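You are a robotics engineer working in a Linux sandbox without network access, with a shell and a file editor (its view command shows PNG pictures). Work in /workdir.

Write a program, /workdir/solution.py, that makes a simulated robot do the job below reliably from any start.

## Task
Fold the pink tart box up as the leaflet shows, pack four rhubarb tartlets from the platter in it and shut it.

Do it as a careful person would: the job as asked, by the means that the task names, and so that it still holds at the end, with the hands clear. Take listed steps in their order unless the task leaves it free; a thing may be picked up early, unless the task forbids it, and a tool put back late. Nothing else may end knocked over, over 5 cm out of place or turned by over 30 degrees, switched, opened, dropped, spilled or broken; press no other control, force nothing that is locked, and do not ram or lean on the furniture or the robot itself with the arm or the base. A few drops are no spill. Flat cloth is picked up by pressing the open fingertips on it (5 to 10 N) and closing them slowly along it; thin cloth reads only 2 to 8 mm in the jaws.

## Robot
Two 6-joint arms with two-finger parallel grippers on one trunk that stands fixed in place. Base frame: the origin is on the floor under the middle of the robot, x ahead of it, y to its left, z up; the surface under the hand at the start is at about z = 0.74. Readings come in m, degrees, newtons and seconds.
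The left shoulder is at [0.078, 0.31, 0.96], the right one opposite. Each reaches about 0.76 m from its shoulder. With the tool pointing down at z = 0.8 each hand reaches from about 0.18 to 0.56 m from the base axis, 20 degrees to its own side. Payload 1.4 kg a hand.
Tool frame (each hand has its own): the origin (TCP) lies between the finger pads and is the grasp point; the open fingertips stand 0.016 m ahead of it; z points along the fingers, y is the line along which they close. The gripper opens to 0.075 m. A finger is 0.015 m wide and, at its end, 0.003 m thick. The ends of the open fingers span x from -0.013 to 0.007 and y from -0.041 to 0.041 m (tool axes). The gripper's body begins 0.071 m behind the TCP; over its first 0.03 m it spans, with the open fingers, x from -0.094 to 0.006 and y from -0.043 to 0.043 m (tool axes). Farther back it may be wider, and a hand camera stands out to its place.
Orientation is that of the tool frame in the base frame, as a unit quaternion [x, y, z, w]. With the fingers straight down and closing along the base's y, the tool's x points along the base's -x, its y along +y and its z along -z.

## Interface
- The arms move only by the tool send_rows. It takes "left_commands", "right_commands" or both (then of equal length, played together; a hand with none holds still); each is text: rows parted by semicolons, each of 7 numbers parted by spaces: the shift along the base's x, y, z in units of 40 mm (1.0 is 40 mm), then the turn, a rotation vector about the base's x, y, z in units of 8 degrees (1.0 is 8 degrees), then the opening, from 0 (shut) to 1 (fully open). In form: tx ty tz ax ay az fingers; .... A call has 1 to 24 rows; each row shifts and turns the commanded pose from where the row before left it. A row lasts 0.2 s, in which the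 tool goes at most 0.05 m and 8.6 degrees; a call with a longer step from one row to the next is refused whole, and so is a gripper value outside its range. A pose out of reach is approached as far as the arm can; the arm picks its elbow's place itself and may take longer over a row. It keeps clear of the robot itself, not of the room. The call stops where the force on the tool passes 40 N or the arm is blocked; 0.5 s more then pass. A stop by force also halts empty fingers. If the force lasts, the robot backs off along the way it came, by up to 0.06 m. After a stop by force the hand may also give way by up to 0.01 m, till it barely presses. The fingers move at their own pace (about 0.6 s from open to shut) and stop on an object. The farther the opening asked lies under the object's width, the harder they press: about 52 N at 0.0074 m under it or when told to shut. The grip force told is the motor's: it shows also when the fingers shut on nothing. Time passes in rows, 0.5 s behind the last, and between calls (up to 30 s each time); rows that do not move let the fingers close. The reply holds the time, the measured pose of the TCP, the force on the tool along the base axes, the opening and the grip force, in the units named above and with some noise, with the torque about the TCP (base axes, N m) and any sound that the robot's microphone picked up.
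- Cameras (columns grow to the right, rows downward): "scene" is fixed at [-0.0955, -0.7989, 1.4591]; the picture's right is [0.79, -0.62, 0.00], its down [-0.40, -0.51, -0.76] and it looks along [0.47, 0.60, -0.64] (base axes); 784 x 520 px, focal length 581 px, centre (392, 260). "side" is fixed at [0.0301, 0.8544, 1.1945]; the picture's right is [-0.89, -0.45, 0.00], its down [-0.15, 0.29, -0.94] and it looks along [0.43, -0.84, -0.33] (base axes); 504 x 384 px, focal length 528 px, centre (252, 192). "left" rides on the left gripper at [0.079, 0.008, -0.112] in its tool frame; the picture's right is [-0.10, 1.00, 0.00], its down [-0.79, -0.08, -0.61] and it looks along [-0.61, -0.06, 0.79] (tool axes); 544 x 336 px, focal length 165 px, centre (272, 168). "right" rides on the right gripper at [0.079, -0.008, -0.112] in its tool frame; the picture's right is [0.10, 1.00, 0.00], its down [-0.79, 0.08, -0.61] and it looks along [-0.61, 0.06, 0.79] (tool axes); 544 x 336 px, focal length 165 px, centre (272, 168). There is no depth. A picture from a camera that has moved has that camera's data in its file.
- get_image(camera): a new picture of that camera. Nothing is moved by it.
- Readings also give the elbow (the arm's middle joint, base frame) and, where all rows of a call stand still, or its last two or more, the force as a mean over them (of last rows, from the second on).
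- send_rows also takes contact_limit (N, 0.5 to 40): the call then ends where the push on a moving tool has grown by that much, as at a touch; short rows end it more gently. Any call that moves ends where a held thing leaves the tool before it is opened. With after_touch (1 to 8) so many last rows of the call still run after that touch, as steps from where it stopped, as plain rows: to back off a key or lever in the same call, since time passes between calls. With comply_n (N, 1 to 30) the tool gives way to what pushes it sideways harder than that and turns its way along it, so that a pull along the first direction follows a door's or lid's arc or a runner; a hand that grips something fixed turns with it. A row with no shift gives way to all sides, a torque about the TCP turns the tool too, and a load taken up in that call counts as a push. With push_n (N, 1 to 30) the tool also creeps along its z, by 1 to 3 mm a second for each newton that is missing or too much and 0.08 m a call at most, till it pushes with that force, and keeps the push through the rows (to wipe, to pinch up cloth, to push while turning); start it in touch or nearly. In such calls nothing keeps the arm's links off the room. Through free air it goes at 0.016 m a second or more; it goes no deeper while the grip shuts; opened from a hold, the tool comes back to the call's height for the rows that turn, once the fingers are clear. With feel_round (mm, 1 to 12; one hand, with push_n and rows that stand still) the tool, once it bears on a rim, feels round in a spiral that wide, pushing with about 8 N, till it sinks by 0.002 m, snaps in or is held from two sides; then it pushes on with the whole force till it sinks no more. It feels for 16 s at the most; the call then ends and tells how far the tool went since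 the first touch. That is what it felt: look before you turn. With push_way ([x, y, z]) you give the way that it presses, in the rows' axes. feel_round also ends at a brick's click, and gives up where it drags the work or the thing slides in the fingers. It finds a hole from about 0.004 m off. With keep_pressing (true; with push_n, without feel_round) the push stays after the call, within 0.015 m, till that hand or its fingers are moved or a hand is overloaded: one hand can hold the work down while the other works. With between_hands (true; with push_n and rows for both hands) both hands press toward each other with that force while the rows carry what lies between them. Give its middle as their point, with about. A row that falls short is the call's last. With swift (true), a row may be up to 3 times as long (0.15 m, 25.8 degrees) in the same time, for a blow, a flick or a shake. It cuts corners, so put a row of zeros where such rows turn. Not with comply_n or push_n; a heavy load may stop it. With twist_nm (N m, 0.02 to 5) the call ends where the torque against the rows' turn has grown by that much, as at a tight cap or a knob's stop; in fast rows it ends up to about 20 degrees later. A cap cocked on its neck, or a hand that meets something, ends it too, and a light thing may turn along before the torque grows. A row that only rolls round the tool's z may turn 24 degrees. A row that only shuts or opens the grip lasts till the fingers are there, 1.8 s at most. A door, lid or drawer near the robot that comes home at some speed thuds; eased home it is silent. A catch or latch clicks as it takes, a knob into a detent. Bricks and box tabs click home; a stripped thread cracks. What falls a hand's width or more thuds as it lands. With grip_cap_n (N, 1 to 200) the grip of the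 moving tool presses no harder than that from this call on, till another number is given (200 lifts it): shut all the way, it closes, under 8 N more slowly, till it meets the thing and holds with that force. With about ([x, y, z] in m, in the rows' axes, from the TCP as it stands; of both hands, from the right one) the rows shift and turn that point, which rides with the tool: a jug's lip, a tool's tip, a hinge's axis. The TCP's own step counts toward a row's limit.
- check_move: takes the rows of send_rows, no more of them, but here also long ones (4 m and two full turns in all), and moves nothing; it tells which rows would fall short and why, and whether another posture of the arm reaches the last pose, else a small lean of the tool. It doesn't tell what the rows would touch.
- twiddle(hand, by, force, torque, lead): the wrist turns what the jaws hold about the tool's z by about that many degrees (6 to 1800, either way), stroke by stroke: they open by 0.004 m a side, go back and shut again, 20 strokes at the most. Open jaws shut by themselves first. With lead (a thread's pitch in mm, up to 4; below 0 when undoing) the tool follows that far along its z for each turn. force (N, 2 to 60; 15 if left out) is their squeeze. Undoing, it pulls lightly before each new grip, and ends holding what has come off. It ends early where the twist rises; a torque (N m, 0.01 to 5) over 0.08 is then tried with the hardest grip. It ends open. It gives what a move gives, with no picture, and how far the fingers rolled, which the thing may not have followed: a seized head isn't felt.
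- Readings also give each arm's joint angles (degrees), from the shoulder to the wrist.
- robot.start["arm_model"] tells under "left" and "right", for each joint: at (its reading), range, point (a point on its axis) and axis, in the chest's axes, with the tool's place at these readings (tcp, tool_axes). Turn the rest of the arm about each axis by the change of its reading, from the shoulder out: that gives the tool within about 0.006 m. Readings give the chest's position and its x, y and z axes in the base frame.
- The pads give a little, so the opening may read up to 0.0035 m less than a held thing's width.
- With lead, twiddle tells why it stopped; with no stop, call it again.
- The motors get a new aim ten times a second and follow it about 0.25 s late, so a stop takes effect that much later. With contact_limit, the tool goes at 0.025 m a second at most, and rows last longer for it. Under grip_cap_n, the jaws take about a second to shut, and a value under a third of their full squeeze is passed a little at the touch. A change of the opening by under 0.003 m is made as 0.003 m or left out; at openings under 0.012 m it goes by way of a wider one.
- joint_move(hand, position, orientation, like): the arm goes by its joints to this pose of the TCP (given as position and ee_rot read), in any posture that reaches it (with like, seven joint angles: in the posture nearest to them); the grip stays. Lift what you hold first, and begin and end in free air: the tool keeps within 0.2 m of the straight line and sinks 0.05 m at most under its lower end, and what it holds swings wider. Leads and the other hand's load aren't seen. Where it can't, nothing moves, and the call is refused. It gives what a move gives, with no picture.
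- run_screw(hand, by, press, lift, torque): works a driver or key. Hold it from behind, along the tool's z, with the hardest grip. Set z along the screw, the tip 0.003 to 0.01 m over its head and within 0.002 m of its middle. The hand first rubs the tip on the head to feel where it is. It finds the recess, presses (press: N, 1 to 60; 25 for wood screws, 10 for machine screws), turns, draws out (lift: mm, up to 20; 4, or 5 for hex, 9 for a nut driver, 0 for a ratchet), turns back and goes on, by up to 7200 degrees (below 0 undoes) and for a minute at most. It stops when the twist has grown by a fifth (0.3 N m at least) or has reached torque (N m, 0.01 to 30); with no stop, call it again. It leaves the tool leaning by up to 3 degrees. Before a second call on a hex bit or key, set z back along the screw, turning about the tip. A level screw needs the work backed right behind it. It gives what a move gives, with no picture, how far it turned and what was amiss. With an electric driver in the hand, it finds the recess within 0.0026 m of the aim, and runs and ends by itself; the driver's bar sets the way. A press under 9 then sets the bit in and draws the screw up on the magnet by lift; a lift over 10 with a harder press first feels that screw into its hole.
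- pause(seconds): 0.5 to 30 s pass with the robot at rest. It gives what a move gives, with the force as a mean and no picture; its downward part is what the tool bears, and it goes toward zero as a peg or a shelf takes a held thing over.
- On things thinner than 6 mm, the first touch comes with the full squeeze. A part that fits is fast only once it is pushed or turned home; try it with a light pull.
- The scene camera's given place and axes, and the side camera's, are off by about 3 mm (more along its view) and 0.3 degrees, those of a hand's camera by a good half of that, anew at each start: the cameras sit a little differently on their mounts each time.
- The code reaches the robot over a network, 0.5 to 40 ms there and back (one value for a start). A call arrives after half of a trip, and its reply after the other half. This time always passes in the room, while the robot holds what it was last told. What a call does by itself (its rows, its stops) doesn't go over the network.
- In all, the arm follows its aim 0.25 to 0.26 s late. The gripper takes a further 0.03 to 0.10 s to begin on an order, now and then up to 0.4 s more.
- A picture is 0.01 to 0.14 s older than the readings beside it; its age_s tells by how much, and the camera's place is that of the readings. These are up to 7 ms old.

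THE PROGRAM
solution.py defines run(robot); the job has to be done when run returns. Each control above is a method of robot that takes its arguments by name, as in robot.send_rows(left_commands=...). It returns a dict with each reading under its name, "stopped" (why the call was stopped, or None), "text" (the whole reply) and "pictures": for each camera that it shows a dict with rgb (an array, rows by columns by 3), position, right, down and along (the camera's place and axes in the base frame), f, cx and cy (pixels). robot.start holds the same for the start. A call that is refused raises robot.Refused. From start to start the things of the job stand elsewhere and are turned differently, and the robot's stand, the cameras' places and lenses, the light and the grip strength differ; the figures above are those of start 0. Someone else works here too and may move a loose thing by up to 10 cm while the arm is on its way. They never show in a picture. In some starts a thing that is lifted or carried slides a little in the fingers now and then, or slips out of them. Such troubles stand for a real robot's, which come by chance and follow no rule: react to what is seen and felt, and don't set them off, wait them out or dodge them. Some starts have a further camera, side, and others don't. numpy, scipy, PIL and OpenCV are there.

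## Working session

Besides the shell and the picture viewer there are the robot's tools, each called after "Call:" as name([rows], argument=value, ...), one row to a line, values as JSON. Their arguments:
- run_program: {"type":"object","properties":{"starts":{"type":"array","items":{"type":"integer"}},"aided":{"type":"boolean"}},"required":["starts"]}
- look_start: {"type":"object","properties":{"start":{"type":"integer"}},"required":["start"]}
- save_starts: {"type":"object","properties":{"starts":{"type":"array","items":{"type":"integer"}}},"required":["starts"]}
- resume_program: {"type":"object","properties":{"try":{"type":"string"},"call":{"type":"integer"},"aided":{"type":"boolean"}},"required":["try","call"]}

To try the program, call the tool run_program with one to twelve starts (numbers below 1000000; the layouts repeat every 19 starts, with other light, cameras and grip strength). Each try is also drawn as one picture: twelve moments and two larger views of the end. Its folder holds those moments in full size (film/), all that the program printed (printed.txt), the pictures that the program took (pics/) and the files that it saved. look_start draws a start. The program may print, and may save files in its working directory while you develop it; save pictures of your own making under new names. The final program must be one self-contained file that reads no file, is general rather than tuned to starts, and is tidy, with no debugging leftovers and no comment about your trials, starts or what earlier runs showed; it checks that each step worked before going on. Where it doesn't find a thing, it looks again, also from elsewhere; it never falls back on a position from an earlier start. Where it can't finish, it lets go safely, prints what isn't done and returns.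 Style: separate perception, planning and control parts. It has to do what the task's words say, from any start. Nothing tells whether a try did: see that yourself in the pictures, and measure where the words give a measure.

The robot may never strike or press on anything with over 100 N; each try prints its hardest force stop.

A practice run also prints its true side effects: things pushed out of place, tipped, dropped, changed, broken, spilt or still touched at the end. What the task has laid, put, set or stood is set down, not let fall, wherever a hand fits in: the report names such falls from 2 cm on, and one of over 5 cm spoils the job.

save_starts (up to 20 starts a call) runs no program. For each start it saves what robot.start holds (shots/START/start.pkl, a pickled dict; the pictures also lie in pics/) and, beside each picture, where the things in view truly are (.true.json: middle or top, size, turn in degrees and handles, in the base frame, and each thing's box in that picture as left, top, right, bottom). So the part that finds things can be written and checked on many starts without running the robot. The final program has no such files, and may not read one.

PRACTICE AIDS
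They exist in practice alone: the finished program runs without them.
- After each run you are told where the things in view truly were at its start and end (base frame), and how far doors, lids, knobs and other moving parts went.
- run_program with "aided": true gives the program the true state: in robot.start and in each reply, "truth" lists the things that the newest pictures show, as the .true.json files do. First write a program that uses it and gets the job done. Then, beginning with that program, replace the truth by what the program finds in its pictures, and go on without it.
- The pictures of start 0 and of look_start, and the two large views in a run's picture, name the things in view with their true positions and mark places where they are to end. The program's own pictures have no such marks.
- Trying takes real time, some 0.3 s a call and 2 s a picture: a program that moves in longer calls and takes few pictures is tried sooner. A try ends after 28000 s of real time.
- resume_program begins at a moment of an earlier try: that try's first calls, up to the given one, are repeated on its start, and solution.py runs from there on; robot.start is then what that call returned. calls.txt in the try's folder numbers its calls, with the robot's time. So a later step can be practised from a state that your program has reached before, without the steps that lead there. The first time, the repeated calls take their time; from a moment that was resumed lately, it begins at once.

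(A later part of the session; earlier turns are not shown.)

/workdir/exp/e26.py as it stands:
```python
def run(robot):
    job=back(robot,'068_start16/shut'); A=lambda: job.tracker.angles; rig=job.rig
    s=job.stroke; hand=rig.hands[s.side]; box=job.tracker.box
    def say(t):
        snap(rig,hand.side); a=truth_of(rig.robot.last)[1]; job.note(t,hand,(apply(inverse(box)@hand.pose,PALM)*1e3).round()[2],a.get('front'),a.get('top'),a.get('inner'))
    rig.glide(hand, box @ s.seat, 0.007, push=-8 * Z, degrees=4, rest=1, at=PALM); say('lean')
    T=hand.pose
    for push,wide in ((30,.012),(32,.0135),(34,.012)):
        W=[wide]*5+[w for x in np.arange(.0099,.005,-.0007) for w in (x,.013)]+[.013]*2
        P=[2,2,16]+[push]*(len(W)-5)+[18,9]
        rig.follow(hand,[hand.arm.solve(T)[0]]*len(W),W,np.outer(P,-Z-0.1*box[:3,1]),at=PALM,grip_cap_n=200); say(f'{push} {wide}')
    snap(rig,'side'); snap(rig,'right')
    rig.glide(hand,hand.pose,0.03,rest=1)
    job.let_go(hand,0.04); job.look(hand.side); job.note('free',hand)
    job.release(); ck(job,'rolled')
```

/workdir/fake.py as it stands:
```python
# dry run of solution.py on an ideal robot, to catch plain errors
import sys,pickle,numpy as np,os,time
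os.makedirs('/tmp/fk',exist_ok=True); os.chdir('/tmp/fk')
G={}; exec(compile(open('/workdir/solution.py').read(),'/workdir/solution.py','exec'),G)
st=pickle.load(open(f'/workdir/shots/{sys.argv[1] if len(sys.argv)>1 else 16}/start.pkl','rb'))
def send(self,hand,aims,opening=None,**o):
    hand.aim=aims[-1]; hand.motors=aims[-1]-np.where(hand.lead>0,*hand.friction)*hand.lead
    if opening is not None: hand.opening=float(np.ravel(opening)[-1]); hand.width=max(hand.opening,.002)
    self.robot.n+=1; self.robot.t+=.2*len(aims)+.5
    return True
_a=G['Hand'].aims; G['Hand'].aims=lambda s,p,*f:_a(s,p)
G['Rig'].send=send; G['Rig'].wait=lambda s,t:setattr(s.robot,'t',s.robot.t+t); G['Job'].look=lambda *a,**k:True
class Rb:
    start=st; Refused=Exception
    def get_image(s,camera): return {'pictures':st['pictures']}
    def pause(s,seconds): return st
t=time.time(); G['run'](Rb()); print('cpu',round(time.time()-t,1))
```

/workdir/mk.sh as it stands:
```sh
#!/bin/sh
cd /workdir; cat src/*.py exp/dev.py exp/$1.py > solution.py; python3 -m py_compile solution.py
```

```bash
cd /workdir; cat src/f_control.py src/g_job.py
```

```text
# =====================================================================================
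# Control
# =====================================================================================

ROW_TIME = 0.2
WRIST_DELAY = np.array([0, 0, 0, 0.1, 0.1, 0.1])


class Hand:
    """One arm: its readings, its aim, and how far friction keeps each joint from its aim."""

    def __init__(self, side, tracker, reply):
        self.side, self.tracker, self.model = side, tracker, tracker.arms[side]
        self.motors, self.direction = None, np.zeros(6)
        self.read(reply)
        self.aim = self.motors.copy()
        self.lead = np.zeros(6)
        self.friction = np.radians([[0.27, 1.45, 0.95, 1.0, 0.95, 0.8]] * 2)
        self.opening = self.width
        self.goal = self.q
        self.holding = None
        self.extra = np.zeros(6)

    def read(self, reply):
        side = self.side
        motors = np.radians(reply[f"{side}_joint angles"])[Arm.JOINTS]
        tool, jac = self.model.jacobian(motors)
        rest = np.array(reply[f"{side}_position"]) - tool[:3, 3]
        motors += jac[:3].T @ np.linalg.solve(jac[:3] @ jac[:3].T + 0.04 * np.eye(3), rest)
        if self.motors is not None:
            change = motors - self.motors
            change[np.abs(change) < np.radians(0.12)] = 0
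            self.direction = np.clip(self.direction + change / np.radians(0.2), -1, 1)
            self.tracker.arm_moved(side, change)
        self.motors = motors
        self.width = reply[f"{side}_gripper_width"]
        self.force = np.array(reply[f"{side}_ft_force"])

    @property
    def arm(self):
        return self.tracker.arm(self.side)

    @property
    def q(self):
        return self.motors + self.tracker.joint_error(self.side, self.motors, self.direction)

    @property
    def pose(self):
        return self.arm.forward(self.q)

    @property
    def target(self):
        return self.arm.forward(self.goal)

    def aims(self, path, pushes=None, at=TIPS):
        """Motor aims that make the arm follow true joint angles and push with given forces."""
        result, before = [], self.goal
        for k, q in enumerate(path):
            change, before = q - before, q
            moving = np.abs(change) > np.radians(0.04)
            self.lead = np.where(moving, np.sign(change), self.lead)
            push = np.zeros(3) if pushes is None else pushes[k]
            lead, load = self.lead * (length(push) < 8), self.arm.strain(q, push, at)
            drag = np.where(lead > 0, self.friction[0], self.friction[1]) * lead
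            ahead = (path[k + 1] - q) / ROW_TIME * WRIST_DELAY if k + 1 < len(path) else 0
            result.append(q - self.tracker.joint_error(self.side, q, lead) + drag + load + ahead)
        self.goal = path[-1]
        return result

    def learn_friction(self):
        """After a free move, the distance of each joint from its aim is its friction."""
        lag = (self.aim - self.motors) * self.lead
        for j in np.flatnonzero(self.lead * self.direction > 0.5):
            row = 0 if self.lead[j] > 0 else 1
            self.friction[row, j] += 0.4 * (np.clip(lag[j], -0.003, 0.045) - self.friction[row, j])

    def rows(self, aims, openings):
        rows = []
        for aim, opening in zip(aims, openings):
            step = difference(self.model.forward(self.aim), self.model.forward(aim))
            values = [*step[:3] / 0.04, *np.degrees(step[3:]) / 8, min(1, opening / FULL_OPEN)]
            rows.append(" ".join(f"{v:.5f}" for v in values))
            self.aim, self.opening = aim, opening
        return ";".join(rows)


class Rig:
    """Both arms and the cameras."""

    def __init__(self, robot):
        self.robot = robot
        start = robot.start
        chest = pose(np.array(start["chest axes"]).T, np.round(start["chest position"], 3))
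        self.tracker = Tracker({s: Arm(start["arm_model"][s], chest) for s in SIDES})
        self.hands = {side: Hand(side, self.tracker, start) for side in SIDES}
        self.reply = start

    def picture(self, name, data=None):
        data = data or self.robot.get_image(camera=name)["pictures"][name]
        picture = Picture(data)
        picture.name = name
        picture.joints = {s: (h.motors.copy(), h.direction.copy()) for s, h in self.hands.items()}
        picture.widths = {s: h.width for s, h in self.hands.items()}
        return picture

    def send(self, hand, aims, opening=None, tries=3, **options):
        """Send motor aims, one a row; long steps are split. False if the arm was stopped."""
        openings = np.broadcast_to(hand.opening if opening is None else opening, len(aims))
        steps, before = [], hand.aim
        for aim, width in zip(aims, openings):
            aim = np.clip(aim, hand.model.low + 0.005, hand.model.high - 0.005)
            step = difference(hand.model.forward(before), hand.model.forward(aim))
            count = 1 + int(max(np.linalg.norm(step[:3]) / 0.048, np.linalg.norm(step[3:]) / 0.145))
            steps += [(before + (aim - before) * (i + 1) / count, width) for i in range(count)]
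            before = aim
        for first in range(0, len(steps), 24):
            rows = hand.rows(*zip(*steps[first:first + 24]))
            self.reply = self.robot.send_rows(**{f"{hand.side}_commands": rows}, **options)
            for each in self.hands.values():
                each.read(self.reply)
            stop = self.reply["stopped"] or ""
            if stop or "out of reach" in self.reply["text"]:
                hand.aim, hand.goal = hand.motors.copy(), hand.q
                other = self.other(hand)
                if stop:
                    kept, other.aim = other.aim, other.motors.copy()
                    if other.holding and tries:
                        self.send(other, [kept], tries=0)
                row = re.search(r"row (\d+)", stop)
                if row and tries > 1 and "force" not in stop:
                    left = steps[first + int(row[1]) - ("held thing" in stop):]
                    return bool(left) and self.send(hand, *zip(*left), tries - 1, **options)
                return False
        return True

    def follow(self, hand, path, opening=None, pushes=None, rest=0, firmly=False, at=TIPS, **options):
        if not firmly:
            hand.extra = np.zeros(6)
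        aims = [aim + hand.extra for aim in hand.aims(path, pushes, at)]
        openings = list(np.broadcast_to(hand.opening if opening is None else opening, len(aims)))
        done = self.send(hand, aims + aims[-1:] * rest, openings + openings[-1:] * rest, **options)
        hand.goal = path[-1] if done else hand.q
        return done

    def settle(self, hand, goal, tolerance=0.0018, tries=4):
        """Work the fingertips in free air up to a pose; the sticky big joints move least."""
        for _ in range(tries):
            hand.learn_friction()
            tool, jac = hand.arm.jacobian(hand.q)
            error = apply(goal, TIP * Z) - apply(tool, TIP * Z)
            if np.linalg.norm(error) < tolerance:
                break
            hand.goal = hand.q
            if np.linalg.norm(error) > 0.007:
                target = hand.arm.solve(goal)[0]
            else:
                ease = np.array([0.3, 0, 0.6, 1, 1, 0])
                step = ease * (jac[:3].T @ np.linalg.solve(
                    jac[:3] * ease @ jac[:3].T + 3e-4 * np.eye(3), error))
                target = hand.q + step * (np.abs(step) > np.radians(0.08))
            self.nudge(hand, target - hand.q)
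        hand.goal = hand.q

    def nudge(self, hand, change):
        lead = np.where(change != 0, np.sign(change), hand.lead)
        fresh = hand.motors + change + np.where(lead > 0, *hand.friction) * lead
        self.send(hand, [np.where(change != 0, fresh, hand.aim)] * 2)
        hand.lead = lead

    def glide(self, hand, tools, opening=None, push=None, step=0.01, degrees=6.0, **options):
        """Straight lines through poses, with one opening and push for all or one for each."""
        tools = np.reshape(tools, (-1, 4, 4))
        pushes = np.broadcast_to(0.0 if push is None else push, (len(tools), 3))
        legs = [line(a, b, step, degrees) for a, b in zip([hand.target, *tools], tools)]
        before = [hand.target, *itertools.chain(*legs)][-2]
        last = difference(before, tools[-1])
        if length(last[:3]) + 0.18 * length(last[3:]) > 0.008:
            legs[-1][-1:] = [moved(before, share * last) for share in (0.55, 0.85, 1)]
        counts = [len(leg) for leg in legs]
        path, margin = hand.arm.solve(np.concatenate(legs))
        if margin.min() < -12:
            raise Stuck(f"the {hand.side} hand does not reach")
        path = np.clip(path, hand.arm.low, hand.arm.high)
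        if np.ndim(opening):
            before = [hand.opening, *opening]
            opening = np.concatenate([np.linspace(a, b, n + 1)[1:] * (b > 0)
                                      for a, b, n in zip(before, opening, counts)])
        return self.follow(hand, path, opening, np.repeat(pushes, counts, 0), **options)

    def insist(self, hand, tool, opening=None, push=None, most=14, tolerance=0.004, tries=2):
        """Reach a pose against a springy load by aiming beyond it, with `most` newtons."""
        for _ in range(tries):
            if not self.glide(hand, tool, opening, push, firmly=True):
                return False
            hand.extra = hand.extra + hand.goal - hand.q
            jacobian = hand.arm.jacobian(hand.q)[1]
            force = np.linalg.lstsq(jacobian[:3].T, hand.extra * Arm.STIFFNESS, rcond=None)[0]
            hand.extra *= min(1, most / (length(force) + 1e-9))
            if length(apply(hand.pose, TIP * Z) - apply(tool, TIP * Z)) < tolerance:
                return True
        return False

    def grip(self, hand, opening, rows=2, **options):
        return self.send(hand, [hand.aim] * rows, opening, **options)

    def wait(self, seconds):
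        self.reply = self.robot.pause(seconds=seconds)
        for hand in self.hands.values():
            hand.read(self.reply)

    def other(self, hand):
        return self.hands[SIDES[1 - SIDES.index(hand.side)]]


SET_TIME = 3.5  # seconds that a crease takes to set


class Job:
    """The steps of the job, each checked by sight or touch."""

    def __init__(self, rig, table):
        self.rig, self.tracker, self.table = rig, rig.tracker, table
        self.planner = Planner(self.tracker, table)

    def travel(self, hand, tool, opening=None):
        other = self.rig.other(hand)
        end, margin = hand.arm.solve(tool)
        if margin < -2:
            raise Stuck(f"the {hand.side} hand does not reach")
        width = max(hand.width, opening or 0)
        stops = self.planner.route(hand.side, hand.goal, end, width, self.planner.standing(other))
        path = [q for a, b in zip([hand.goal, *stops], stops) for q in joint_path(hand.arm, a, b)]
        if not self.rig.follow(hand, path, opening):
            raise Stuck(f"the {hand.side} arm was stopped")

    def park(self, hand):
        outward = np.sign(hand.model.points[0, 1]) * 25
        spot = hand.model.points[0] + 0.24 * heading(outward) + 0.06 * Z
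        if length(hand.pose[:3, 3] - spot) > 0.03:
            self.travel(hand, pose(turn_deg(Z, outward) @ DOWN, spot))

    def begin(self, stroke, opening=FULL_OPEN):
        """Bring a hand to the first pose of its stroke, with the other arm out of the way."""
        hand = self.rig.hands[stroke.side]
        other = self.rig.other(hand)
        balls = other.arm.balls(other.q, other.width)
        if not other.holding and gap(balls, self.planner.sweep(stroke, self.tracker.box)[0]) < 0.08:
            self.park(other)
        self.travel(hand, self.tracker.box @ stroke.tools[0], opening)
        return hand

    def press(self, hand, tool, force, sideways=0, tolerance=0.0025):
        """Set the fingertips down at a pose and lean on them. Returns the push that it takes."""
        rig = self.rig
        rig.glide(hand, shifted(tool, 0.008 * Z), step=0.015)
        rig.settle(hand, shifted(tool, 0.007 * Z), tolerance)
        rig.glide(hand, shifted(tool, -0.003 * Z), step=0.006, grip_cap_n=200)
        rig.glide(hand, [hand.pose] * 3, push=[-0.45 * force * Z, -0.8 * force * Z, sideways - force * Z])

    def carried(self, hand, grip):
        """The box has gone along with a hand that had the pose `grip` in the box frame."""
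        rotation = hand.pose[:3, :3] @ grip[:3, :3].T
        rotation = turn(Z * np.arctan2(rotation[1, 0] - rotation[0, 1], rotation[0, 0] + rotation[1, 1]))
        self.box_at(pose(rotation, apply(hand.pose, TIP * Z) - rotation @ apply(grip, TIP * Z)))

    def box_at(self, box, shift=0.005):
        self.tracker.expect_box([*box[:2, 3], np.arctan2(box[1, 0], box[0, 0])], shift)

    def let_off(self, hand):
        """Ease a push before lifting, so that the hand does not spring."""
        here = hand.pose
        self.rig.glide(hand, here, push=-3 * Z, rest=1)
        self.rig.glide(hand, [shifted(here, 0.006 * Z), shifted(here, 0.075 * Z)], step=0.02)

    def pinch_up(self, hand, stroke, tilt):
        """Lift a panel off the table: squeeze it from rim to hinge and tilt the hand."""
        rig, panel, box = self.rig, stroke.panel, self.tracker.box
        outward, width = box[:3, :3] @ panel.outward, panel.depth + 0.003
        self.press(hand, box @ outer_pose(stroke, -2.2, FULL_OPEN, panel.depth + 0.008), PINCH_PUSH, -3 * outward)
        self.note('down', hand)
        widths = np.arange(width - 0.0025, FULL_OPEN - 0.003, 0.0031)[::-1]
        rig.send(hand, [hand.aim] * len(widths), widths)
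        self.note('shut', hand)
        tip = apply(inverse(box) @ hand.pose, fingertip(stroke.rotation, hand.width, panel.outward))
        box = shifted(box, ((tip - panel.pivot) @ panel.outward - panel.depth) * outward)
        rig.glide(hand, [box @ pinch_pose(stroke, t, width, 0.003) for t in np.arange(0, tilt + 1, 3)],
                  push=-PINCH_PUSH * Z - 3 * outward)
        self.note('tilted', hand)
        rig.glide(hand, box @ pinch_pose(stroke, tilt, width + 0.01, 0), width + 0.01, -4 * Z, rest=1)
        self.box_at(box)

    def clasp(self, hand, stroke, rest, degrees, force=4):
        """Shut the jaws on a slanting panel, which stands it up."""
        rig, panel, box = self.rig, stroke.panel, self.tracker.box
        bite = min(BITE, panel.depth * np.sin(np.radians(rest)) - CARD)
        first = box @ clasp_pose(stroke, rest, bite)[0]
        rig.glide(hand, [shifted(hand.target, 0.008 * Z), shifted(first, 0.008 * Z), first], FULL_OPEN,
                  np.outer([0, 0, bite < BITE], -3 * Z), degrees=8)
        slants = np.linspace(1 / np.tan(np.radians(rest)), 1 / np.tan(np.radians(degrees)), 7)
        tools, widths = zip(*[clasp_pose(stroke, np.degrees(np.arctan2(1, s)), bite) for s in slants])
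        rig.glide(hand, box @ np.array(tools), np.where(np.array(widths) > 0.011, np.array(widths) - 0.004, 0), -force * Z, step=0.02, rest=1)
        self.note('clasped', hand)
        self.carried(hand, tools[-1])
        return tools, widths

    def unclasp(self, hand, tools, widths):
        self.rig.glide(hand, self.tracker.box @ np.array(tools[-2:-4:-1]), widths[-2:-4:-1], step=0.008)

    def carry(self, hand, goal):
        """Slide the box by a wall that a hand holds."""
        grip = inverse(self.tracker.box) @ hand.pose
        self.rig.glide(hand, [box @ grip for box in line(self.tracker.box, goal, 0.015, 4)], push=-2 * Z, step=0.04)
        self.carried(hand, grip)
        self.note('carried', hand)

    def bend(self, hand, stroke, start, end):
        """Turn a clasped panel about its hinge."""
        angles = np.linspace(start, end, 2 + int(abs(end - start) / 7))[1:]
        tools = [self.tracker.box @ face_pose(stroke, a) for a in angles]
        self.rig.glide(hand, tools, push=-4 * Z, degrees=8, rest=1)
        self.note('bent', hand)

    def let_go(self, hand, opening=0.03):
        self.rig.glide(hand, [hand.target] * 2 + [backed(hand.target, 0.07)], opening, step=0.02)

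    def raise_panel(self, stroke):
        name, tilt = stroke.name, stroke.tilt
        hand = self.begin(stroke)
        self.look(hand.side)
        self.pinch_up(hand, stroke, tilt)
        self.unclasp(hand, *self.clasp(hand, stroke, 13, 70))
        self.rig.glide(hand, [hand.target] * 2 + [self.tracker.box @ stroke.tools[0]], FULL_OPEN, step=0.02)
        self.tracker.expect_crease(name, 28)
        self.look(hand.side)

    def flatten(self, stroke):
        rig, name = self.rig, stroke.name
        hand = self.begin(stroke)
        self.look(hand.side)
        self.press(hand, self.tracker.box @ stroke.way[0], PIN_PUSH)
        self.note('planted', hand)
        box = self.tracker.box
        box = shifted(box, apply(hand.pose, TIP * Z) - apply(box @ stroke.way[0], TIP * Z))
        for part in (slice(1, 6), slice(6, None), slice(-3, None, -2)):
            rig.glide(hand, box @ stroke.way[part], stroke.widths[part], -PIN_PUSH * Z, degrees=8, rest=1)
            if part.start == 6:
                rig.wait(SET_TIME); self.note('ploughed', hand)
        self.let_off(hand)
        self.tracker.expect_crease(name, 90)
        self.look(hand.side); self.note('free', hand)

    def crease(self, stroke, degrees):
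        name = stroke.name
        hand = self.begin(stroke)
        self.clasp(hand, stroke, slope_of(name, self.tracker.angles), 90, 2)
        if hand.width < 0.0008:
            raise Stuck("empty")
        back = max(78, rest_angle(degrees) + 4)
        self.bend(hand, stroke, 90, degrees)
        self.rig.wait(SET_TIME)
        self.bend(hand, stroke, degrees, back)
        self.carried(hand, face_pose(stroke, back))
        self.let_go(hand)
        self.tracker.expect_crease(name, rest_angle(degrees))
        self.look(hand.side); self.note('free', hand)

    def swing(self, hand, stroke, tilt, radius, start, end, force, lift=1):
        """Push a panel round its hinge with the outer fingertip, harder if it lags."""
        rig, box, panel = self.rig, self.tracker.box, stroke.panel
        angles = np.linspace(start, end, 2 + int((end - start) / 8))
        for _ in range(3):
            tools = [box @ outer_pose(stroke, tilt, hand.width, *on_face(a, radius)) for a in angles]
            pushes = [force * box[:3, :3] @ turn_deg(panel.axis, a) @ Z * (1, 1, lift) for a in angles]
            rig.glide(hand, tools, push=pushes, rest=1)
            tip = apply(inverse(box) @ hand.pose, fingertip(stroke.rotation, hand.width, panel.outward)) - panel.pivot
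            reached = np.degrees(np.arctan2(tip[2], tip @ panel.outward - CARD / 2))
            self.note('swung', hand, round(reached), force)
            if reached > end - 6:
                break
            angles, force = [end] * 2, force + 2

    def lift_front(self, stroke):
        rig = self.rig
        hand = self.begin(stroke, 0.04)
        self.look(hand.side)
        box = self.tracker.box
        rig.glide(hand, box @ stroke.lift[1], step=0.015)
        rig.grip(hand, 0.0, grip_cap_n=200)
        for tool in box @ stroke.lift[2:-2]:
            rig.insist(hand, tool)
        self.note('lift', hand)
        rig.wait(SET_TIME)
        rig.glide(hand, box @ stroke.lift[-2], rest=1)
        rig.glide(hand, box @ stroke.lift[[-2, -2, -1]], 0.03, step=0.02)
        self.tracker.expect_crease("front", 20)
        self.look(hand.side)
        box = self.tracker.box
        rig.glide(hand, box @ stroke.shove[:2], FULL_OPEN, step=0.02, degrees=8)
        rig.settle(hand, box @ stroke.shove[1], 0.003)
        rig.glide(hand, box @ stroke.shove[2], step=0.008); self.note('under', hand)
        rig.glide(hand, box @ stroke.shove[3], push=2.5 * Z, step=0.008); self.note('up', hand)
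        self.swing(hand, stroke, -45, 0.04, 45, 90, 4)
        rig.wait(SET_TIME); self.note('shove', hand)
        rig.glide(hand, box @ stroke.shove[-2:], step=0.015)
        self.tracker.expect_crease("front", 50)
        self.look(hand.side); self.note('free', hand)

    def roll_in(self, stroke):
        rig = self.rig
        hand = self.begin(stroke)
        self.look(hand.side)
        box = self.tracker.box
        rig.glide(hand, box @ stroke.shove[1], step=0.015)
        rig.settle(hand, box @ stroke.shove[1], 0.003)
        self.swing(hand, stroke, -52, 0.037, 45, 90, 4, 0)
        self.note('tilted', hand); self.stroke = stroke; ck(self, 'shoved')
        self.roll_on(hand, stroke)

    def roll_on(self, hand, stroke):
        rig, box = self.rig, self.tracker.box
        inward = -box[:3, 1]
        raised = 0
        for tool, width, down in zip(box @ stroke.roll, stroke.widths, (0, 3, 5, 7, 9, 12)):
            raised += 0.6 * (hand.target[2, 3] - raised - hand.pose[2, 3])
            rig.glide(hand, shifted(tool, raised * Z), [width], 4 * inward - down * Z, step=0.005, degrees=3, rest=1)
            snap(rig, hand.side); self.note('roll', hand)
        rig.grip(hand, 0.0, grip_cap_n=200)
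        snap(rig, hand.side); self.note('shut', hand); ck(self, 'shut')
        self.seat(hand, stroke)

    def seat(self, hand, stroke):
        rig, box = self.rig, self.tracker.box
        rig.glide(hand, box @ stroke.seat, 0.007, push=-8 * Z, degrees=4, rest=1, at=PALM)
        snap(rig, hand.side); self.note('leaned', hand, (apply(inverse(box) @ hand.pose, PALM) * 1e3).round())
        for light in (0.008, 0.009):
            widths = [0, 0, light, light, light] * 4 + [light] * 2
            pushes = [14] + [28] * (len(widths) - 3) + [14, 4]
            rig.follow(hand, [hand.goal] * len(widths), widths, np.outer(pushes, -Z - 0.2 * box[:3, 1]), at=PALM)
            snap(rig, hand.side); self.note('pressed', hand, (apply(inverse(box) @ hand.pose, PALM) * 1e3).round())
        rig.glide(hand, box @ stroke.seat[1], 0.03, rest=1)
        self.let_go(hand, 0.04)
        self.look(hand.side); self.note('free', hand)

    def move_box(self, goal):
        """Slide the box toward a pose by one of its side walls."""
        planner, box, angles = self.planner, self.tracker.box, self.tracker.angles
        way = np.array(line(box, goal, 0.02, 6))
        strokes = [s for name in ("near", "far") if angles[name] > 20 for s in hold_strokes(name, 86)]
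        strokes = planner.ranked(clear_of_card(strokes, angles), box)
        reaches = [(np.minimum.accumulate(planner.rate(s, way)) > 0).sum() for s in strokes]
        if not any(reaches):
            raise Stuck("no hand can slide the box")
        stroke, goal = strokes[np.argmax(reaches)], way[max(reaches) - 1]
        self.park(self.rig.other(self.rig.hands[stroke.side]))
        hand = self.begin(stroke)
        self.clasp(hand, stroke, min(angles[stroke.name], 80), 90, 2)
        self.carry(hand, goal)
        self.let_go(hand, 0.06)
        self.look(hand.side)

    def hold(self, stroke):
        """Steady the box by one of its panels, or by standing on its back ears."""
        if stroke.kind == "straddle":
            return self.square_up(stroke)
        hand = self.begin(stroke, 0.0 if stroke.kind == "pin" else 0.04)
        self.look(hand.side)
        tool = self.tracker.box @ stroke.tools[1]
        if stroke.kind == "pin":
            self.press(hand, tool, stroke.push[1], tolerance=0.005)
        else:
            self.rig.glide(hand, tool, step=0.015)
            self.rig.grip(hand, 0.0, grip_cap_n=200)
        hand.holding = stroke
        self.note('held', hand)
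        return hand

    def square_up(self, stroke):
        """One hand holds a side wall upright till the other stands on both back ears."""
        rig, planner, tracker = self.rig, self.planner, self.tracker
        grips = [s for wall in ("near", "far") for s in hold_strokes(wall, 91, (0.065, 0.04)) if s.side != stroke.side]
        grips = planner.ranked(clear_of_card(grips, tracker.angles), tracker.box, planner.sweep(stroke, tracker.box))
        if not grips:
            raise Stuck("no hand reaches a side wall")
        helper = self.hold(grips[0])
        tracker.expect_crease(grips[0].name, 90, 2)
        hand = self.begin(stroke)
        self.look(hand.side)
        box, angles, loose = tracker.box, tracker.angles, "near" if grips[0].name == "far" else "far"
        tools = [box @ shifted(stroke.tools[1], ear_seat(loose, a, angles) - ear_seat(loose, 92, angles))
                 for a in np.linspace(angles[loose], 92, 4)]
        rig.glide(hand, shifted(tools[0], 0.008 * Z), step=0.015)
        rig.settle(hand, shifted(tools[0], 0.007 * Z), 0.0025)
        rig.glide(hand, tools, push=-2 * Z, step=0.005, rest=1)
        self.note('on ears', hand)
        rig.glide(hand, [hand.pose] * 2, push=np.outer((0.5, 1), -stroke.push[1] * Z))
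        hand.holding = stroke
        self.note('squared', hand)
        self.let_go(helper)
        helper.holding = None
        self.look(helper.side); self.note('free', helper)
        return hand

    def release(self):
        for hand in self.rig.hands.values():
            if hand.holding:
                if np.any(hand.holding.push):
                    self.let_off(hand)
                else:
                    self.let_go(hand)
                hand.holding = None
                self.look(hand.side)

    def prepare(self, step, later=()):
        """Get the box to where a step can be done and have it steadied. Returns the stroke."""
        planner, tracker = self.planner, self.tracker
        for hand in self.rig.hands.values():
            if hand.holding and any(np.allclose(h.tools, hand.holding.tools, atol=0.1)
                                    for h in step.holders or []):
                strokes = [s for s in step.strokes if s.side != hand.side]
                for stroke in planner.ranked(strokes, tracker.box, planner.standing(hand)):
                    return stroke
        self.release()
        for _ in range(4):
            choice = planner.choose(step, tracker.box, 0.1)
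            if choice:
                if choice[1]:
                    self.hold(choice[1])
                return choice[0]
            t0 = time.time(); goal = planner.best_place([step, *later]); print('goal', goal[:2, 3], round(np.degrees(np.arcsin(goal[1, 0]))), round(time.time() - t0), 's')
            self.move_box(goal)
        raise Stuck("the hands do not reach")

    def fold_ear(self, stroke):
        rig, name, ear = self.rig, stroke.name, PANELS[stroke.name]
        print(name, stroke.side, stroke.degrees, stroke.upright, round(stroke.cost, 2))
        hand = self.begin(stroke, 0.04)
        self.look(hand.side)
        box, angles = self.tracker.box, self.tracker.angles
        grip = stroke.tools[1]
        slant = 0.036 * np.radians(stroke.upright - angles[ear.parent]) * PANELS[ear.parent].outward
        rig.glide(hand, box @ shifted(grip, slant), step=0.015)
        rig.glide(hand, [hand.target, box @ grip], 0.0, rest=2, grip_cap_n=200)
        self.note('gripped', hand)
        rest = rest_angle(stroke.degrees)
        for degrees in (np.arange(stroke.degrees, max(angles[name], -12), -7.5)[::-1], np.arange(stroke.degrees, rest, -7.5)):
            rig.glide(hand, [box @ ear_pose(stroke, a) for a in degrees], degrees=8.2, rest=1)
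            if degrees[-1] == stroke.degrees:
                rig.wait(SET_TIME)
                self.note('twisted', hand)
        self.let_go(hand)
        self.tracker.expect_crease(name, rest)
        self.look(hand.side); self.note('free', hand)
```

```bash
cd /workdir; sed -i "s/a\['front'\],a\['top'\],a\['inner'\]/a.get('front'),a.get('top'),a.get('inner')/" exp/e26.py; ./mk.sh e26; python3 fake.py 2>&1 | tail -8; cat src/e_plan.py src/e_plan2.py
```

```text
    job.let_go(hand,0.04); job.look(hand.side); job.note('free',hand)
    ~~~~~~~~~~^^^^^^^^^^^
  File "/workdir/solution.py", line 1398, in let_go
    self.rig.glide(hand, [hand.target] * 2 + [backed(hand.target, 0.07)], opening, step=0.02)
    ~~~~~~~~~~~~~~^^^^^^^^^^^^^^^^^^^^^^^^^^^^^^^^^^^^^^^^^^^^^^^^^^^^^^^^^^^^^^^^^^^^^^^^^^^
  File "/workdir/solution.py", line 1256, in glide
    raise Stuck(f"the {hand.side} hand does not reach")
Stuck: the left hand does not reach
# =====================================================================================
# Planning
# =====================================================================================

DOWN = np.diag([-1.0, 1.0, -1.0])
PLATE_CENTRE, PLATE_HALF = np.array([0, 0, 0.87]), np.array([0.15, 0.43, 0.03])
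FINGER_BALLS = np.count_nonzero(FINGER_SIDE)


class Stuck(Exception):
    """A step cannot be done as things stand."""


def joint_path(arm, start, end, speed=1.0):
    """A smooth line in joint space, one posture a row."""
    frames = arm.forward(np.linspace(start, end, 6))
    steps = np.array([difference(a, b) for a, b in zip(frames, frames[1:])])
    rows = 5 * max(length(steps[:, :3]).max() / 0.04, length(steps[:, 3:]).max() / 0.13) / speed
    pace = np.cumsum([0.5] + [1.0] * int(rows) + [0.5, 0.2])
    return [start + (end - start) * t for t in pace / pace[-1]]


def line(start, end, step=0.01, degrees=6.0):
    """Tool poses on a straight line, without the first."""
    change = difference(start, end)
    count = 1 + int(max(length(change[:3]) / step, np.degrees(length(change[3:])) / degrees))
    return [moved(start, change * (i + 1) / count) for i in range(count)]


def tool_at(rotation, point, on_tool=(-0.0035, 0, TIP)):
    """The tool pose that puts a point of the tool on a point in space."""
    return pose(rotation, np.asarray(point) - rotation @ np.asarray(on_tool, float))


def backed(tool, distance):
    return shifted(tool, -distance * tool[:3, 2])


def upright_tool(closing):
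    """Rotation of a tool that points down and closes along a level direction."""
    return np.array([np.cross(closing, -Z), closing, -Z]).T


def fingertip(rotation, width=0.0, toward=Z):
    """In the tool frame, the lower corner of the end of the finger on one side."""
    return np.array([-0.0035 - 0.0055 * np.clip(10 * rotation[2, 0], -1, 1),
                     np.sign(rotation[:, 1] @ toward) * width / 2, TIP])


def placed(x, y, yaw):
    return pose(turn(Z * yaw), [x, y, TABLE + CARD / 2])


class Stroke:
    """One way to do a step: the poses (box frame) that a hand has to reach."""
    kind = "grip"

    def __init__(self, side, cost=0.0, touches=(), **details):
        self.side, self.cost, self.touches = side, cost, list(touches)
        self.__dict__.update(details)

    def through(self, tools, width=FULL_OPEN, push=0.0):
        """Set the poses, with the opening and the downward push at each."""
        self.tools = np.array(tools)
        self.width, self.push = (np.broadcast_to(value, len(self.tools)) for value in (width, push))
        return self


class Step:
    """The strokes that can do a step, and those with which the other hand can steady the box."""

    def __init__(self, angles, strokes, holders=None):
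        self.strokes = clear_of_card(strokes, angles)
        self.holders = holders and clear_of_card(holders, angles)


def clear_of_card(strokes, angles):
    """The strokes in which the gripper meets no standing panel but those it is meant to."""
    frames = panel_frames(angles)
    standing = [n for n in NAMES if apply(frames[n], PANELS[n].outline)[:, 2].max() > 0.01]

    def clear(stroke):
        names = [n for n in standing if n not in stroke.touches]
        centres = gripper_centres(stroke.tools, stroke.width)
        return np.min(box_distance(centres, frames, names) - GRIPPER[:, 3]) > 0

    return [stroke for stroke in strokes if clear(stroke)]


def gap(balls, others):
    """Least distance between two sets of balls; the first may be a stack of sets."""
    (centres, radii), (other_centres, other_radii) = balls, others
    squares = ((centres ** 2).sum(-1)[..., None] + (other_centres ** 2).sum(-1)
               - 2 * centres @ other_centres.T)
    return (np.sqrt(np.abs(squares)) - radii[:, None] - other_radii).min((-1, -2))


def merged(centres, radii):
    return centres.reshape(-1, 3), np.resize(radii, centres.size // 3)


class Planner:
    """Chooses strokes, places for the box and free paths. Room below 0 is too little."""
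    PLACES = np.array(list(itertools.product(
        np.arange(0.28, 0.47, 0.02), np.arange(-0.39, -0.05, 0.03), np.radians(np.arange(-40, 33, 8)))))
    BORNE = np.array([(x, y, 0) for x in (-0.06, 0.06) for y in (0.08, -0.2)])
    SPARE = 0.35

    def __init__(self, tracker, table):
        self.tracker, self.table = tracker, table
        self.random = np.random.default_rng(0)

    def bodies(self, side, q, width):
        """An arm as balls: where it truly is, and where the robot's own keep-out takes it to be."""
        tracker = self.tracker
        return (tracker.arm(side).balls(q, width),
                tracker.arms[side].balls(q - tracker[side, "zero"], width))

    def room(self, side, q, width, beside=None, aim=False):
        """Spare distance of an arm from the robot, the table and what stands on it."""
        true, read = self.bodies(side, q, width)
        centres, radii = read[0][..., 3:, :], read[1][3:]
        plate = length(np.maximum(np.abs(centres - PLATE_CENTRE) - PLATE_HALF, 0)) - 0.02
        rooms = [(np.minimum(plate, length(centres[..., :2]) - 0.06) - radii).min(-1)]
        if beside is not None:
            rooms.append(gap(read, beside[1]) - 0.008)
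        if not aim:
            centres, radii = true
            rooms.append((self.table.distance(centres) - 0.01 - radii).min(-1))
            rooms.append((centres[..., 2] - radii)[..., :-FINGER_BALLS].min(-1) - TABLE - CARD)
            if beside is not None:
                rooms.append(gap(true, beside[0]) - 0.004)
        return np.min(rooms, 0)

    def aims(self, stroke, q):
        """The aims that give a stroke's push in its postures."""
        return q + self.tracker.arm(stroke.side).strain(q, -np.outer(stroke.push, Z))

    def rate(self, stroke, boxes, beside=None):
        """How comfortable (up to 1) a stroke is with the box at each of some poses."""
        q, margin = self.tracker.arm(stroke.side).solve(boxes[:, None] @ stroke.tools)
        score = np.minimum((margin.min(1) - 2) / 8, 1)
        score[np.abs(np.diff(q, axis=1)).max((1, 2), initial=0) > 2] = -9
        fit = score > 0
        if fit.any():
            q = q[fit]
            room = self.room(stroke.side, q, stroke.width, beside)
            if stroke.push.any():
                room = np.minimum(
                    room, self.room(stroke.side, self.aims(stroke, q), stroke.width, beside, True))
            score[fit] = np.minimum(score[fit], room.min(1) / 0.015)
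        return score

    def obstacle(self, side, q, aims, width):
        """An arm in some postures as one obstacle for the other."""
        return (merged(*self.bodies(side, q, width)[0]),
                merged(*self.bodies(side, np.array([q, aims]), width)[1]))

    def standing(self, hand):
        return self.obstacle(hand.side, hand.q, hand.q + hand.aim - hand.motors, hand.width)

    def sweep(self, stroke, box):
        q = self.tracker.arm(stroke.side).solve(box @ stroke.tools)[0]
        return self.obstacle(stroke.side, q, self.aims(stroke, q), stroke.width)

    def ranked(self, strokes, box, beside=None, spare=0.0):
        """The possible strokes, best first."""
        rates = [(self.rate(stroke, box[None], beside)[0], stroke) for stroke in strokes]
        return [s for rate, s in sorted(rates, key=lambda r: r[1].cost - r[0]) if rate > spare]

    def choose(self, step, box, spare=0.0):
        """The best stroke of a step and its holder, or None."""
        strokes = self.ranked(step.strokes, box, spare=spare)
        if step.holders is None:
            return (strokes[0], None) if strokes else None
        holders = self.ranked(step.holders, box, spare=spare)
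        for stroke in strokes[:10]:
            others = [holder for holder in holders if holder.side != stroke.side]
            for holder in self.ranked(others, box, self.sweep(stroke, box), spare):
                return stroke, holder
        return None

    def free_places(self):
        """The places (x, y, yaw) to which the box can slide, and what is bad about each."""
        now, frames = self.tracker["place"], panel_frames(self.tracker.angles)
        rim = np.vstack([apply(frames[name], RIMS[name][0][::6]) for name in NAMES])
        places = np.vstack([now, self.PLACES])
        ways = np.array([[placed(*p) for p in np.linspace(now, place, 6)] for place in places])
        clear = self.table.distance(apply(ways, rim)).min(-1)
        borne = self.table.support(apply(ways[:, -1], self.BORNE)).min(-1)
        free = (clear.min(1) >= min(clear[0, 0], 0.015) - 0.003) & (clear[:, -1] > 0.015) & (borne > -0.04)
        free[0] = True
        cost = length((places - now) * (1, 1, 0.2)) - 25 * np.minimum(borne, 0)
        cost[1:] += 0.3
        return places[free], cost[free]

    def best_place(self, steps):
        """A pose of the box that suits the first step and, if it can, those that follow."""
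        places, cost = self.free_places()
        boxes = np.array([placed(*place) for place in places])
        gains, parts = [], []
        for k, step in enumerate(steps):
            groups = [step.strokes, step.holders or []]
            rates = [np.reshape([self.rate(s, boxes) for s in group], (-1, len(boxes))) for group in groups]
            gain = np.zeros(len(boxes))
            for stroke, rate in zip(step.strokes, rates[0]):
                others = [holder.side != stroke.side for holder in groups[1]]
                if step.holders is not None:
                    rate = np.minimum(rate, rates[1][others].max(0, initial=0))
                gain = np.maximum(gain, (rate > self.SPARE) * (2 + rate - stroke.cost))
            gains.append((gain + 20 * (gain > 0) * (k == 0)) * 0.8 ** k)
            parts.append([list(zip(group, rate)) for group, rate in zip(groups, rates)])
        gains, checked = np.array(gains), set()
        while True:
            score = (gains * np.cumprod(gains > 0, 0)).sum(0) - cost
            best = score.argmax()
            if gains[0, best] == 0:
                raise Stuck("there is no place on the table where the hands can do it")
            if best in checked:
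                return boxes[best]
            checked.add(best)
            for k, step in enumerate(steps):
                if step.holders is not None and gains[:k + 1, best].all():
                    part = copy.copy(step)
                    part.strokes, part.holders = (
                        [s for s, rate in group if rate[best] > self.SPARE] for group in parts[k])
                    if not self.choose(part, boxes[best], self.SPARE):
                        gains[k] *= np.minimum(1, 0.9 + 2 * length((places - places[best]) * (1, 0.5, 0.15)))
                        gains[k, best] = 0

    def route(self, side, start, end, width, beside):
        """Postures to go by, on a way that keeps clear of everything."""
        arm, to_box, frames = self.tracker.arm(side), inverse(self.tracker.box), panel_frames(self.tracker.angles)

        def room(q):
            centres, radii = arm.balls(q, width)
            card = (box_distance(apply(to_box, centres), frames) - radii).min(-1)
            low = (centres[..., 2] - radii).min(-1) - TABLE
            return np.min([self.room(side, q, width, beside) + 0.015, card, low], 0)

        need = min(0.025, room(start) - 0.003, room(end) - 0.003)
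        if room(np.linspace(start, end, 30)).min() >= need:
            return [end]
        for spread in (0.15, 0.3, 0.5, 0.8):
            offsets = spread * (self.random.normal(size=(40, 1, 6)) * 0.6 + (0, -0.6, -0.3, 0.5, 0, 0))
            vias = np.linspace(start, end, 7)[[1, 5]] + offsets
            vias = np.clip(vias, arm.low + 0.1, arm.high - 0.1)
            legs = [(start, vias[:, 0]), (vias[:, 0], vias[:, 1]), (vias[:, 1], end)]
            q = np.concatenate([np.linspace(a, b, n) for (a, b), n in zip(legs, (8, 20, 8))])
            rooms = room(q)
            good = (rooms.min(0) >= need) & (np.abs(arm.solve(arm.forward(q))[0] - q).max((0, 2)) < 0.05)
            if good.any():
                score = 20 * np.minimum(rooms, 0.04).mean(0) - 0.3 * length(offsets[:, 0])
                return [*vias[np.where(good, score, -np.inf).argmax()], end]
        raise Stuck("no free way for the arm")


BITE = 0.024
PINCH_PUSH, PIN_PUSH = 26, 24


def hinge_grips(name, leans=(12, 24), places=(0, 0.025, -0.025)):
    """Tool rotations and hinge points from which a panel with a level hinge is worked."""
    panel = ROLL if name == "inner" else PANELS[name]
    return [Stroke(side, 0.3 * (lean / leans[-1]) ** 2 + 2 * abs(along),
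                   [n for n in NAMES if name in lineage(n)] + lineage(name), name=name, panel=panel,
                   rotation=turn_deg(panel.outward, lean) @ upright_tool(flip * panel.outward),
                   hinge=panel.pivot + along * np.abs(panel.axis))
            for side, flip, lean, along in itertools.product(
                SIDES, (1, -1), [0, *leans, *np.negative(leans)], places)]


def pinch_pose(stroke, tilt, width, inset):
    """The inner fingertip stands on the card, `inset` inside a panel's hinge."""
    panel = stroke.panel
    return tool_at(turn_deg(panel.axis, tilt) @ stroke.rotation,
                   stroke.hinge - inset * panel.outward + CARD / 2 * Z,
                   fingertip(stroke.rotation, width, -panel.outward))


def outer_pose(stroke, tilt, width, out, up=-CARD / 2):
    """The outer fingertip is `out` beyond a panel's hinge and `up` above it."""
    panel = stroke.panel
    return tool_at(turn_deg(panel.axis, tilt) @ stroke.rotation,
                   stroke.hinge + out * panel.outward + up * Z,
                   fingertip(stroke.rotation, width, panel.outward))


def span_poses(stroke, tips):
    """Tool poses and openings for pairs of inner and outer fingertip places (out, up)."""
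    inner, outer = np.swapaxes(tips, 0, 1)
    out, up = (outer - inner).T
    widths, tilts = np.hypot(out, up), np.degrees(np.arctan2(up, out))
    return np.array([outer_pose(stroke, *row) for row in np.c_[tilts, widths, outer]]), widths


def on_face(degrees, radius):
    """A point (out from the hinge, up) on the outer face of a panel."""
    return (radius * heading(degrees) + CARD / 2 * heading(degrees - 90))[:2]


def clasp_pose(stroke, degrees, bite=BITE, tilt=0.0):
    """Tool pose and opening with a raised panel's rim `bite` up the outer finger and the
    inner fingertip on its face."""
    panel, slant = stroke.panel, np.radians(degrees - tilt)
    rim = apply(about(stroke.hinge, panel.axis, degrees),
                stroke.hinge + panel.depth * panel.outward - CARD / 2 * Z)
    width = (bite * np.cos(slant) + CARD) / np.sin(slant)
    on_tool = fingertip(stroke.rotation, width, panel.outward) - bite * Z
    return tool_at(turn_deg(panel.axis, tilt) @ stroke.rotation, rim, on_tool), width


def face_pose(stroke, degrees):
    """The jaws hold a panel flat between them."""
    return clasp_pose(stroke, degrees, BITE, degrees - 90)[0]


def pinch_step(angles, name):
    """Pinch a flat panel up and clasp it."""
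    strokes = hinge_grips(name)
    for stroke in strokes:
        stroke.tilt = 48 if name == "inner" else 36
        down = outer_pose(stroke, -4, FULL_OPEN, stroke.panel.depth + 0.009)
        stroke.through([shifted(down, 0.07 * Z), down, pinch_pose(stroke, stroke.tilt, 0.05, 0),
                        face_pose(stroke, 90)],
                       [FULL_OPEN, FULL_OPEN, 0.06, 0.03], [0, PINCH_PUSH, PINCH_PUSH, 0])
    return Step(angles, strokes)


def crease_step(angles, name, degrees):
    """Clasp a raised panel and bend it past upright."""
    strokes = hinge_grips(name)
    for stroke in strokes:
        down, back = clasp_pose(stroke, 35)[0], face_pose(stroke, 82)
        stroke.through([shifted(down, 0.07 * Z), down, face_pose(stroke, degrees), backed(back, 0.06)],
                       [FULL_OPEN, FULL_OPEN, 0, 0.03])
    return Step(angles, strokes)


def flatten_step(angles, name, degrees):
    """One fingertip holds the card down while the other lays a standing panel over on it."""
    strokes = hinge_grips(name)
    depth = PANELS[name].depth
    inner = np.array([-depth - 0.004, CARD / 2])
    outers = [inner + FULL_OPEN * heading(tilt)[:2] for tilt in (4, 12)]
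    outers += [on_face(*point) for point in np.linspace((90, 0.55 * depth), (degrees, 0.7 * depth), 8)]
    for stroke in strokes:
        stroke.way, stroke.widths = span_poses(stroke, [(inner, outer) for outer in outers])
        stroke.through([shifted(stroke.way[0], 0.07 * Z), *stroke.way[[0, 5, -1]]],
                       stroke.widths[[0, 0, 5, -1]], [0, PIN_PUSH, PIN_PUSH, PIN_PUSH])
    return Step(angles, strokes)


def hold_strokes(name, degrees, places=(0, 0.05, -0.05)):
    """Take a standing panel by its faces."""
    strokes = hinge_grips(name, (20, 40), places)
    for stroke in strokes:
        grip = face_pose(stroke, degrees)
        stroke.through([backed(grip, 0.06), grip], [0.04, 0.01])
    return strokes


def pin_strokes(spots):
    """The shut fingertips hold card down on the table."""
    strokes = []
    for side, spot, yaw, lean in itertools.product(SIDES, spots, range(-90, 91, 30), (0, 25, 50)):
        rotation = turn_deg(Z, yaw) @ DOWN @ turn_deg(Y, -lean)
        down = tool_at(rotation, (*spot, CARD / 2), fingertip(rotation))
        strokes.append(Stroke(side, 0.004 * lean, kind="pin").through(
            [shifted(down, 0.075 * Z), down], 0, [0, PIN_PUSH]))
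    return strokes


def ear_seat(wall, degrees, angles):
    """The spot on a back ear's upper edge on which a fingertip holds its side wall."""
    ear = f"{wall} back ear"
    return apply(panel_frames({wall: degrees, ear: angles[ear]})[ear], 0.13 * PANELS[wall].outward - 0.135 * Y)


def straddle_strokes(angles):
    """The open fingertips stand on both back ears, which keeps both side walls upright."""
    near, far = (ear_seat(wall, 92, angles) for wall in ("near", "far"))
    strokes = []
    for side, flip, lean in itertools.product(SIDES, (1, -1), (8, 16)):
        rotation = turn_deg(X, lean) @ upright_tool(flip * unit((far - near) * (1, 1, 0)))
        down = tool_at(rotation, (near + far) / 2)
        strokes.append(Stroke(side, lean / 60, ["near back ear", "far back ear"], kind="straddle").through(
            [shifted(down, 0.06 * Z), down], FULL_OPEN, [0, 18]))
    return strokes


def ear_pose(stroke, degrees):
    return panel_frames({stroke.wall: stroke.upright, stroke.name: degrees})[stroke.name] @ stroke.grip


def ear_step(angles, name):
    """Take an ear from above by its faces and twist it in."""
    ear, strokes = PANELS[name], []
    wall = PANELS[ear.parent]
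    spot = wall.pivot + 0.023 * wall.outward + (EAR_Y + 0.033) * ear.outward
    for side, flip, upright, lean, degrees in itertools.product(
            SIDES, (1, -1), (86, 80), (0, 12, -12), (144, 128)):
        rotation = np.array([np.cross(flip * Z, -wall.outward), flip * Z, -wall.outward]).T
        stroke = Stroke(side, abs(lean) / 60 + (144 - degrees) / 40, lineage(name), name=name,
                        wall=ear.parent, upright=upright, degrees=degrees,
                        grip=tool_at(turn_deg(Z, lean) @ rotation, spot, (-0.008, 0, TIP)))
        tools = [ear_pose(stroke, a) for a in np.linspace(max(angles[name], -12), degrees, 5)]
        strokes.append(stroke.through([backed(tools[0], 0.05), *tools, backed(tools[2], 0.06)], 0.03))
    other = "far" if ear.parent == "near" else "near"
    places = [0.055] + [0.12] * bool(angles[f"{other} front ear"] < 8)
    return Step(angles, strokes, hold_strokes(other, angles[other] + 3, places)
                + hold_strokes("inner", slope_of("inner", angles) + 3, (0, 0.06, -0.06)))


# Angles of the front wall and of the roll on it while the hand that holds the roll lifts both.
FRONT_LIFT = [(0, 68), (14, 70), (28, 64), (40, 54), (20, 60)]
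# Ways of the outer fingertip (tilt, distance out from the hinge, height): from under the
# front wall till that stands, and from behind the half-raised wall till that stands.
FRONT_SHOVE = [(-45, 0.085, 0.08), (-45, 0.07, 0.003), (-45, 0.039, 0.005), (-45, 0.034, 0.02),
               (-45, 0.0, 0.04), (-45, 0.04, 0.04), (-45, 0.085, 0.08)]
FRONT_PUSH = [(-52, 0.09, 0.07), (-52, 0.038, 0.02), (-52, 0.002, 0.036)]
# The inner fingertip strokes the inner wall in and down, which draws the top strip over:
# its distance out from the hinge, its height, and the height of the outer fingertip.
FRONT_ROLL = [(-0.023, 0.072, 0.037), (-0.025, 0.06, 0.036), (-0.027, 0.049, 0.034),
              (-0.029, 0.033, 0.027), (-0.022, 0.015, 0.015), (-0.011, 0.009, 0.009)]


def lift_step(angles):
    """Lift the front wall by the inner wall and push it upright from below."""
    strokes, front = hinge_grips("inner", (15, 30), (0,)), PANELS["front"]
    for stroke in strokes:
        lift = [about(front.pivot, front.axis, wall) @ face_pose(stroke, roll) for wall, roll in FRONT_LIFT]
        stroke.lift = np.array([backed(lift[0], 0.05), *lift, backed(lift[-1], 0.05)])
        stroke.panel, stroke.hinge = front, front.pivot
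        stroke.shove = np.array([outer_pose(stroke, tilt, FULL_OPEN, *at) for tilt, *at in FRONT_SHOVE])
        stroke.through([*stroke.lift, *stroke.shove], 0.05)
    return Step(angles, strokes, pin_strokes([(0, -0.03)]))


def roll_step(angles):
    """Push the front wall upright, roll the inner wall in and press it home with the palm."""
    strokes = []
    for stroke in hinge_grips("front", (12,), (0.045, -0.045)):
        if stroke.rotation[0, 0] * stroke.hinge[0] < 0:
            continue
        stroke.shove = np.array([outer_pose(stroke, tilt, FULL_OPEN, *at) for tilt, *at in FRONT_PUSH])
        stroke.roll, stroke.widths = span_poses(stroke, [((out, up), on_face(90, height)) for out, up, height in FRONT_ROLL])
        upright = upright_tool(stroke.rotation[:, 1])
        stroke.seat = np.array([
            tool_at(upright @ turn_deg(Y, lean), stroke.hinge - 0.0035 * Y + height * Z, (-0.011, 0, TIP))
            for lean, height in ((10, 0.012), (18, 0.012), (25, 0.012))])
        stroke.touches += ["near front ear", "far front ear", "near", "far"]
        strokes.append(stroke.through([*stroke.shove, *stroke.roll, *stroke.seat], 0.05))
    return Step(angles, strokes, straddle_strokes(angles))
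```

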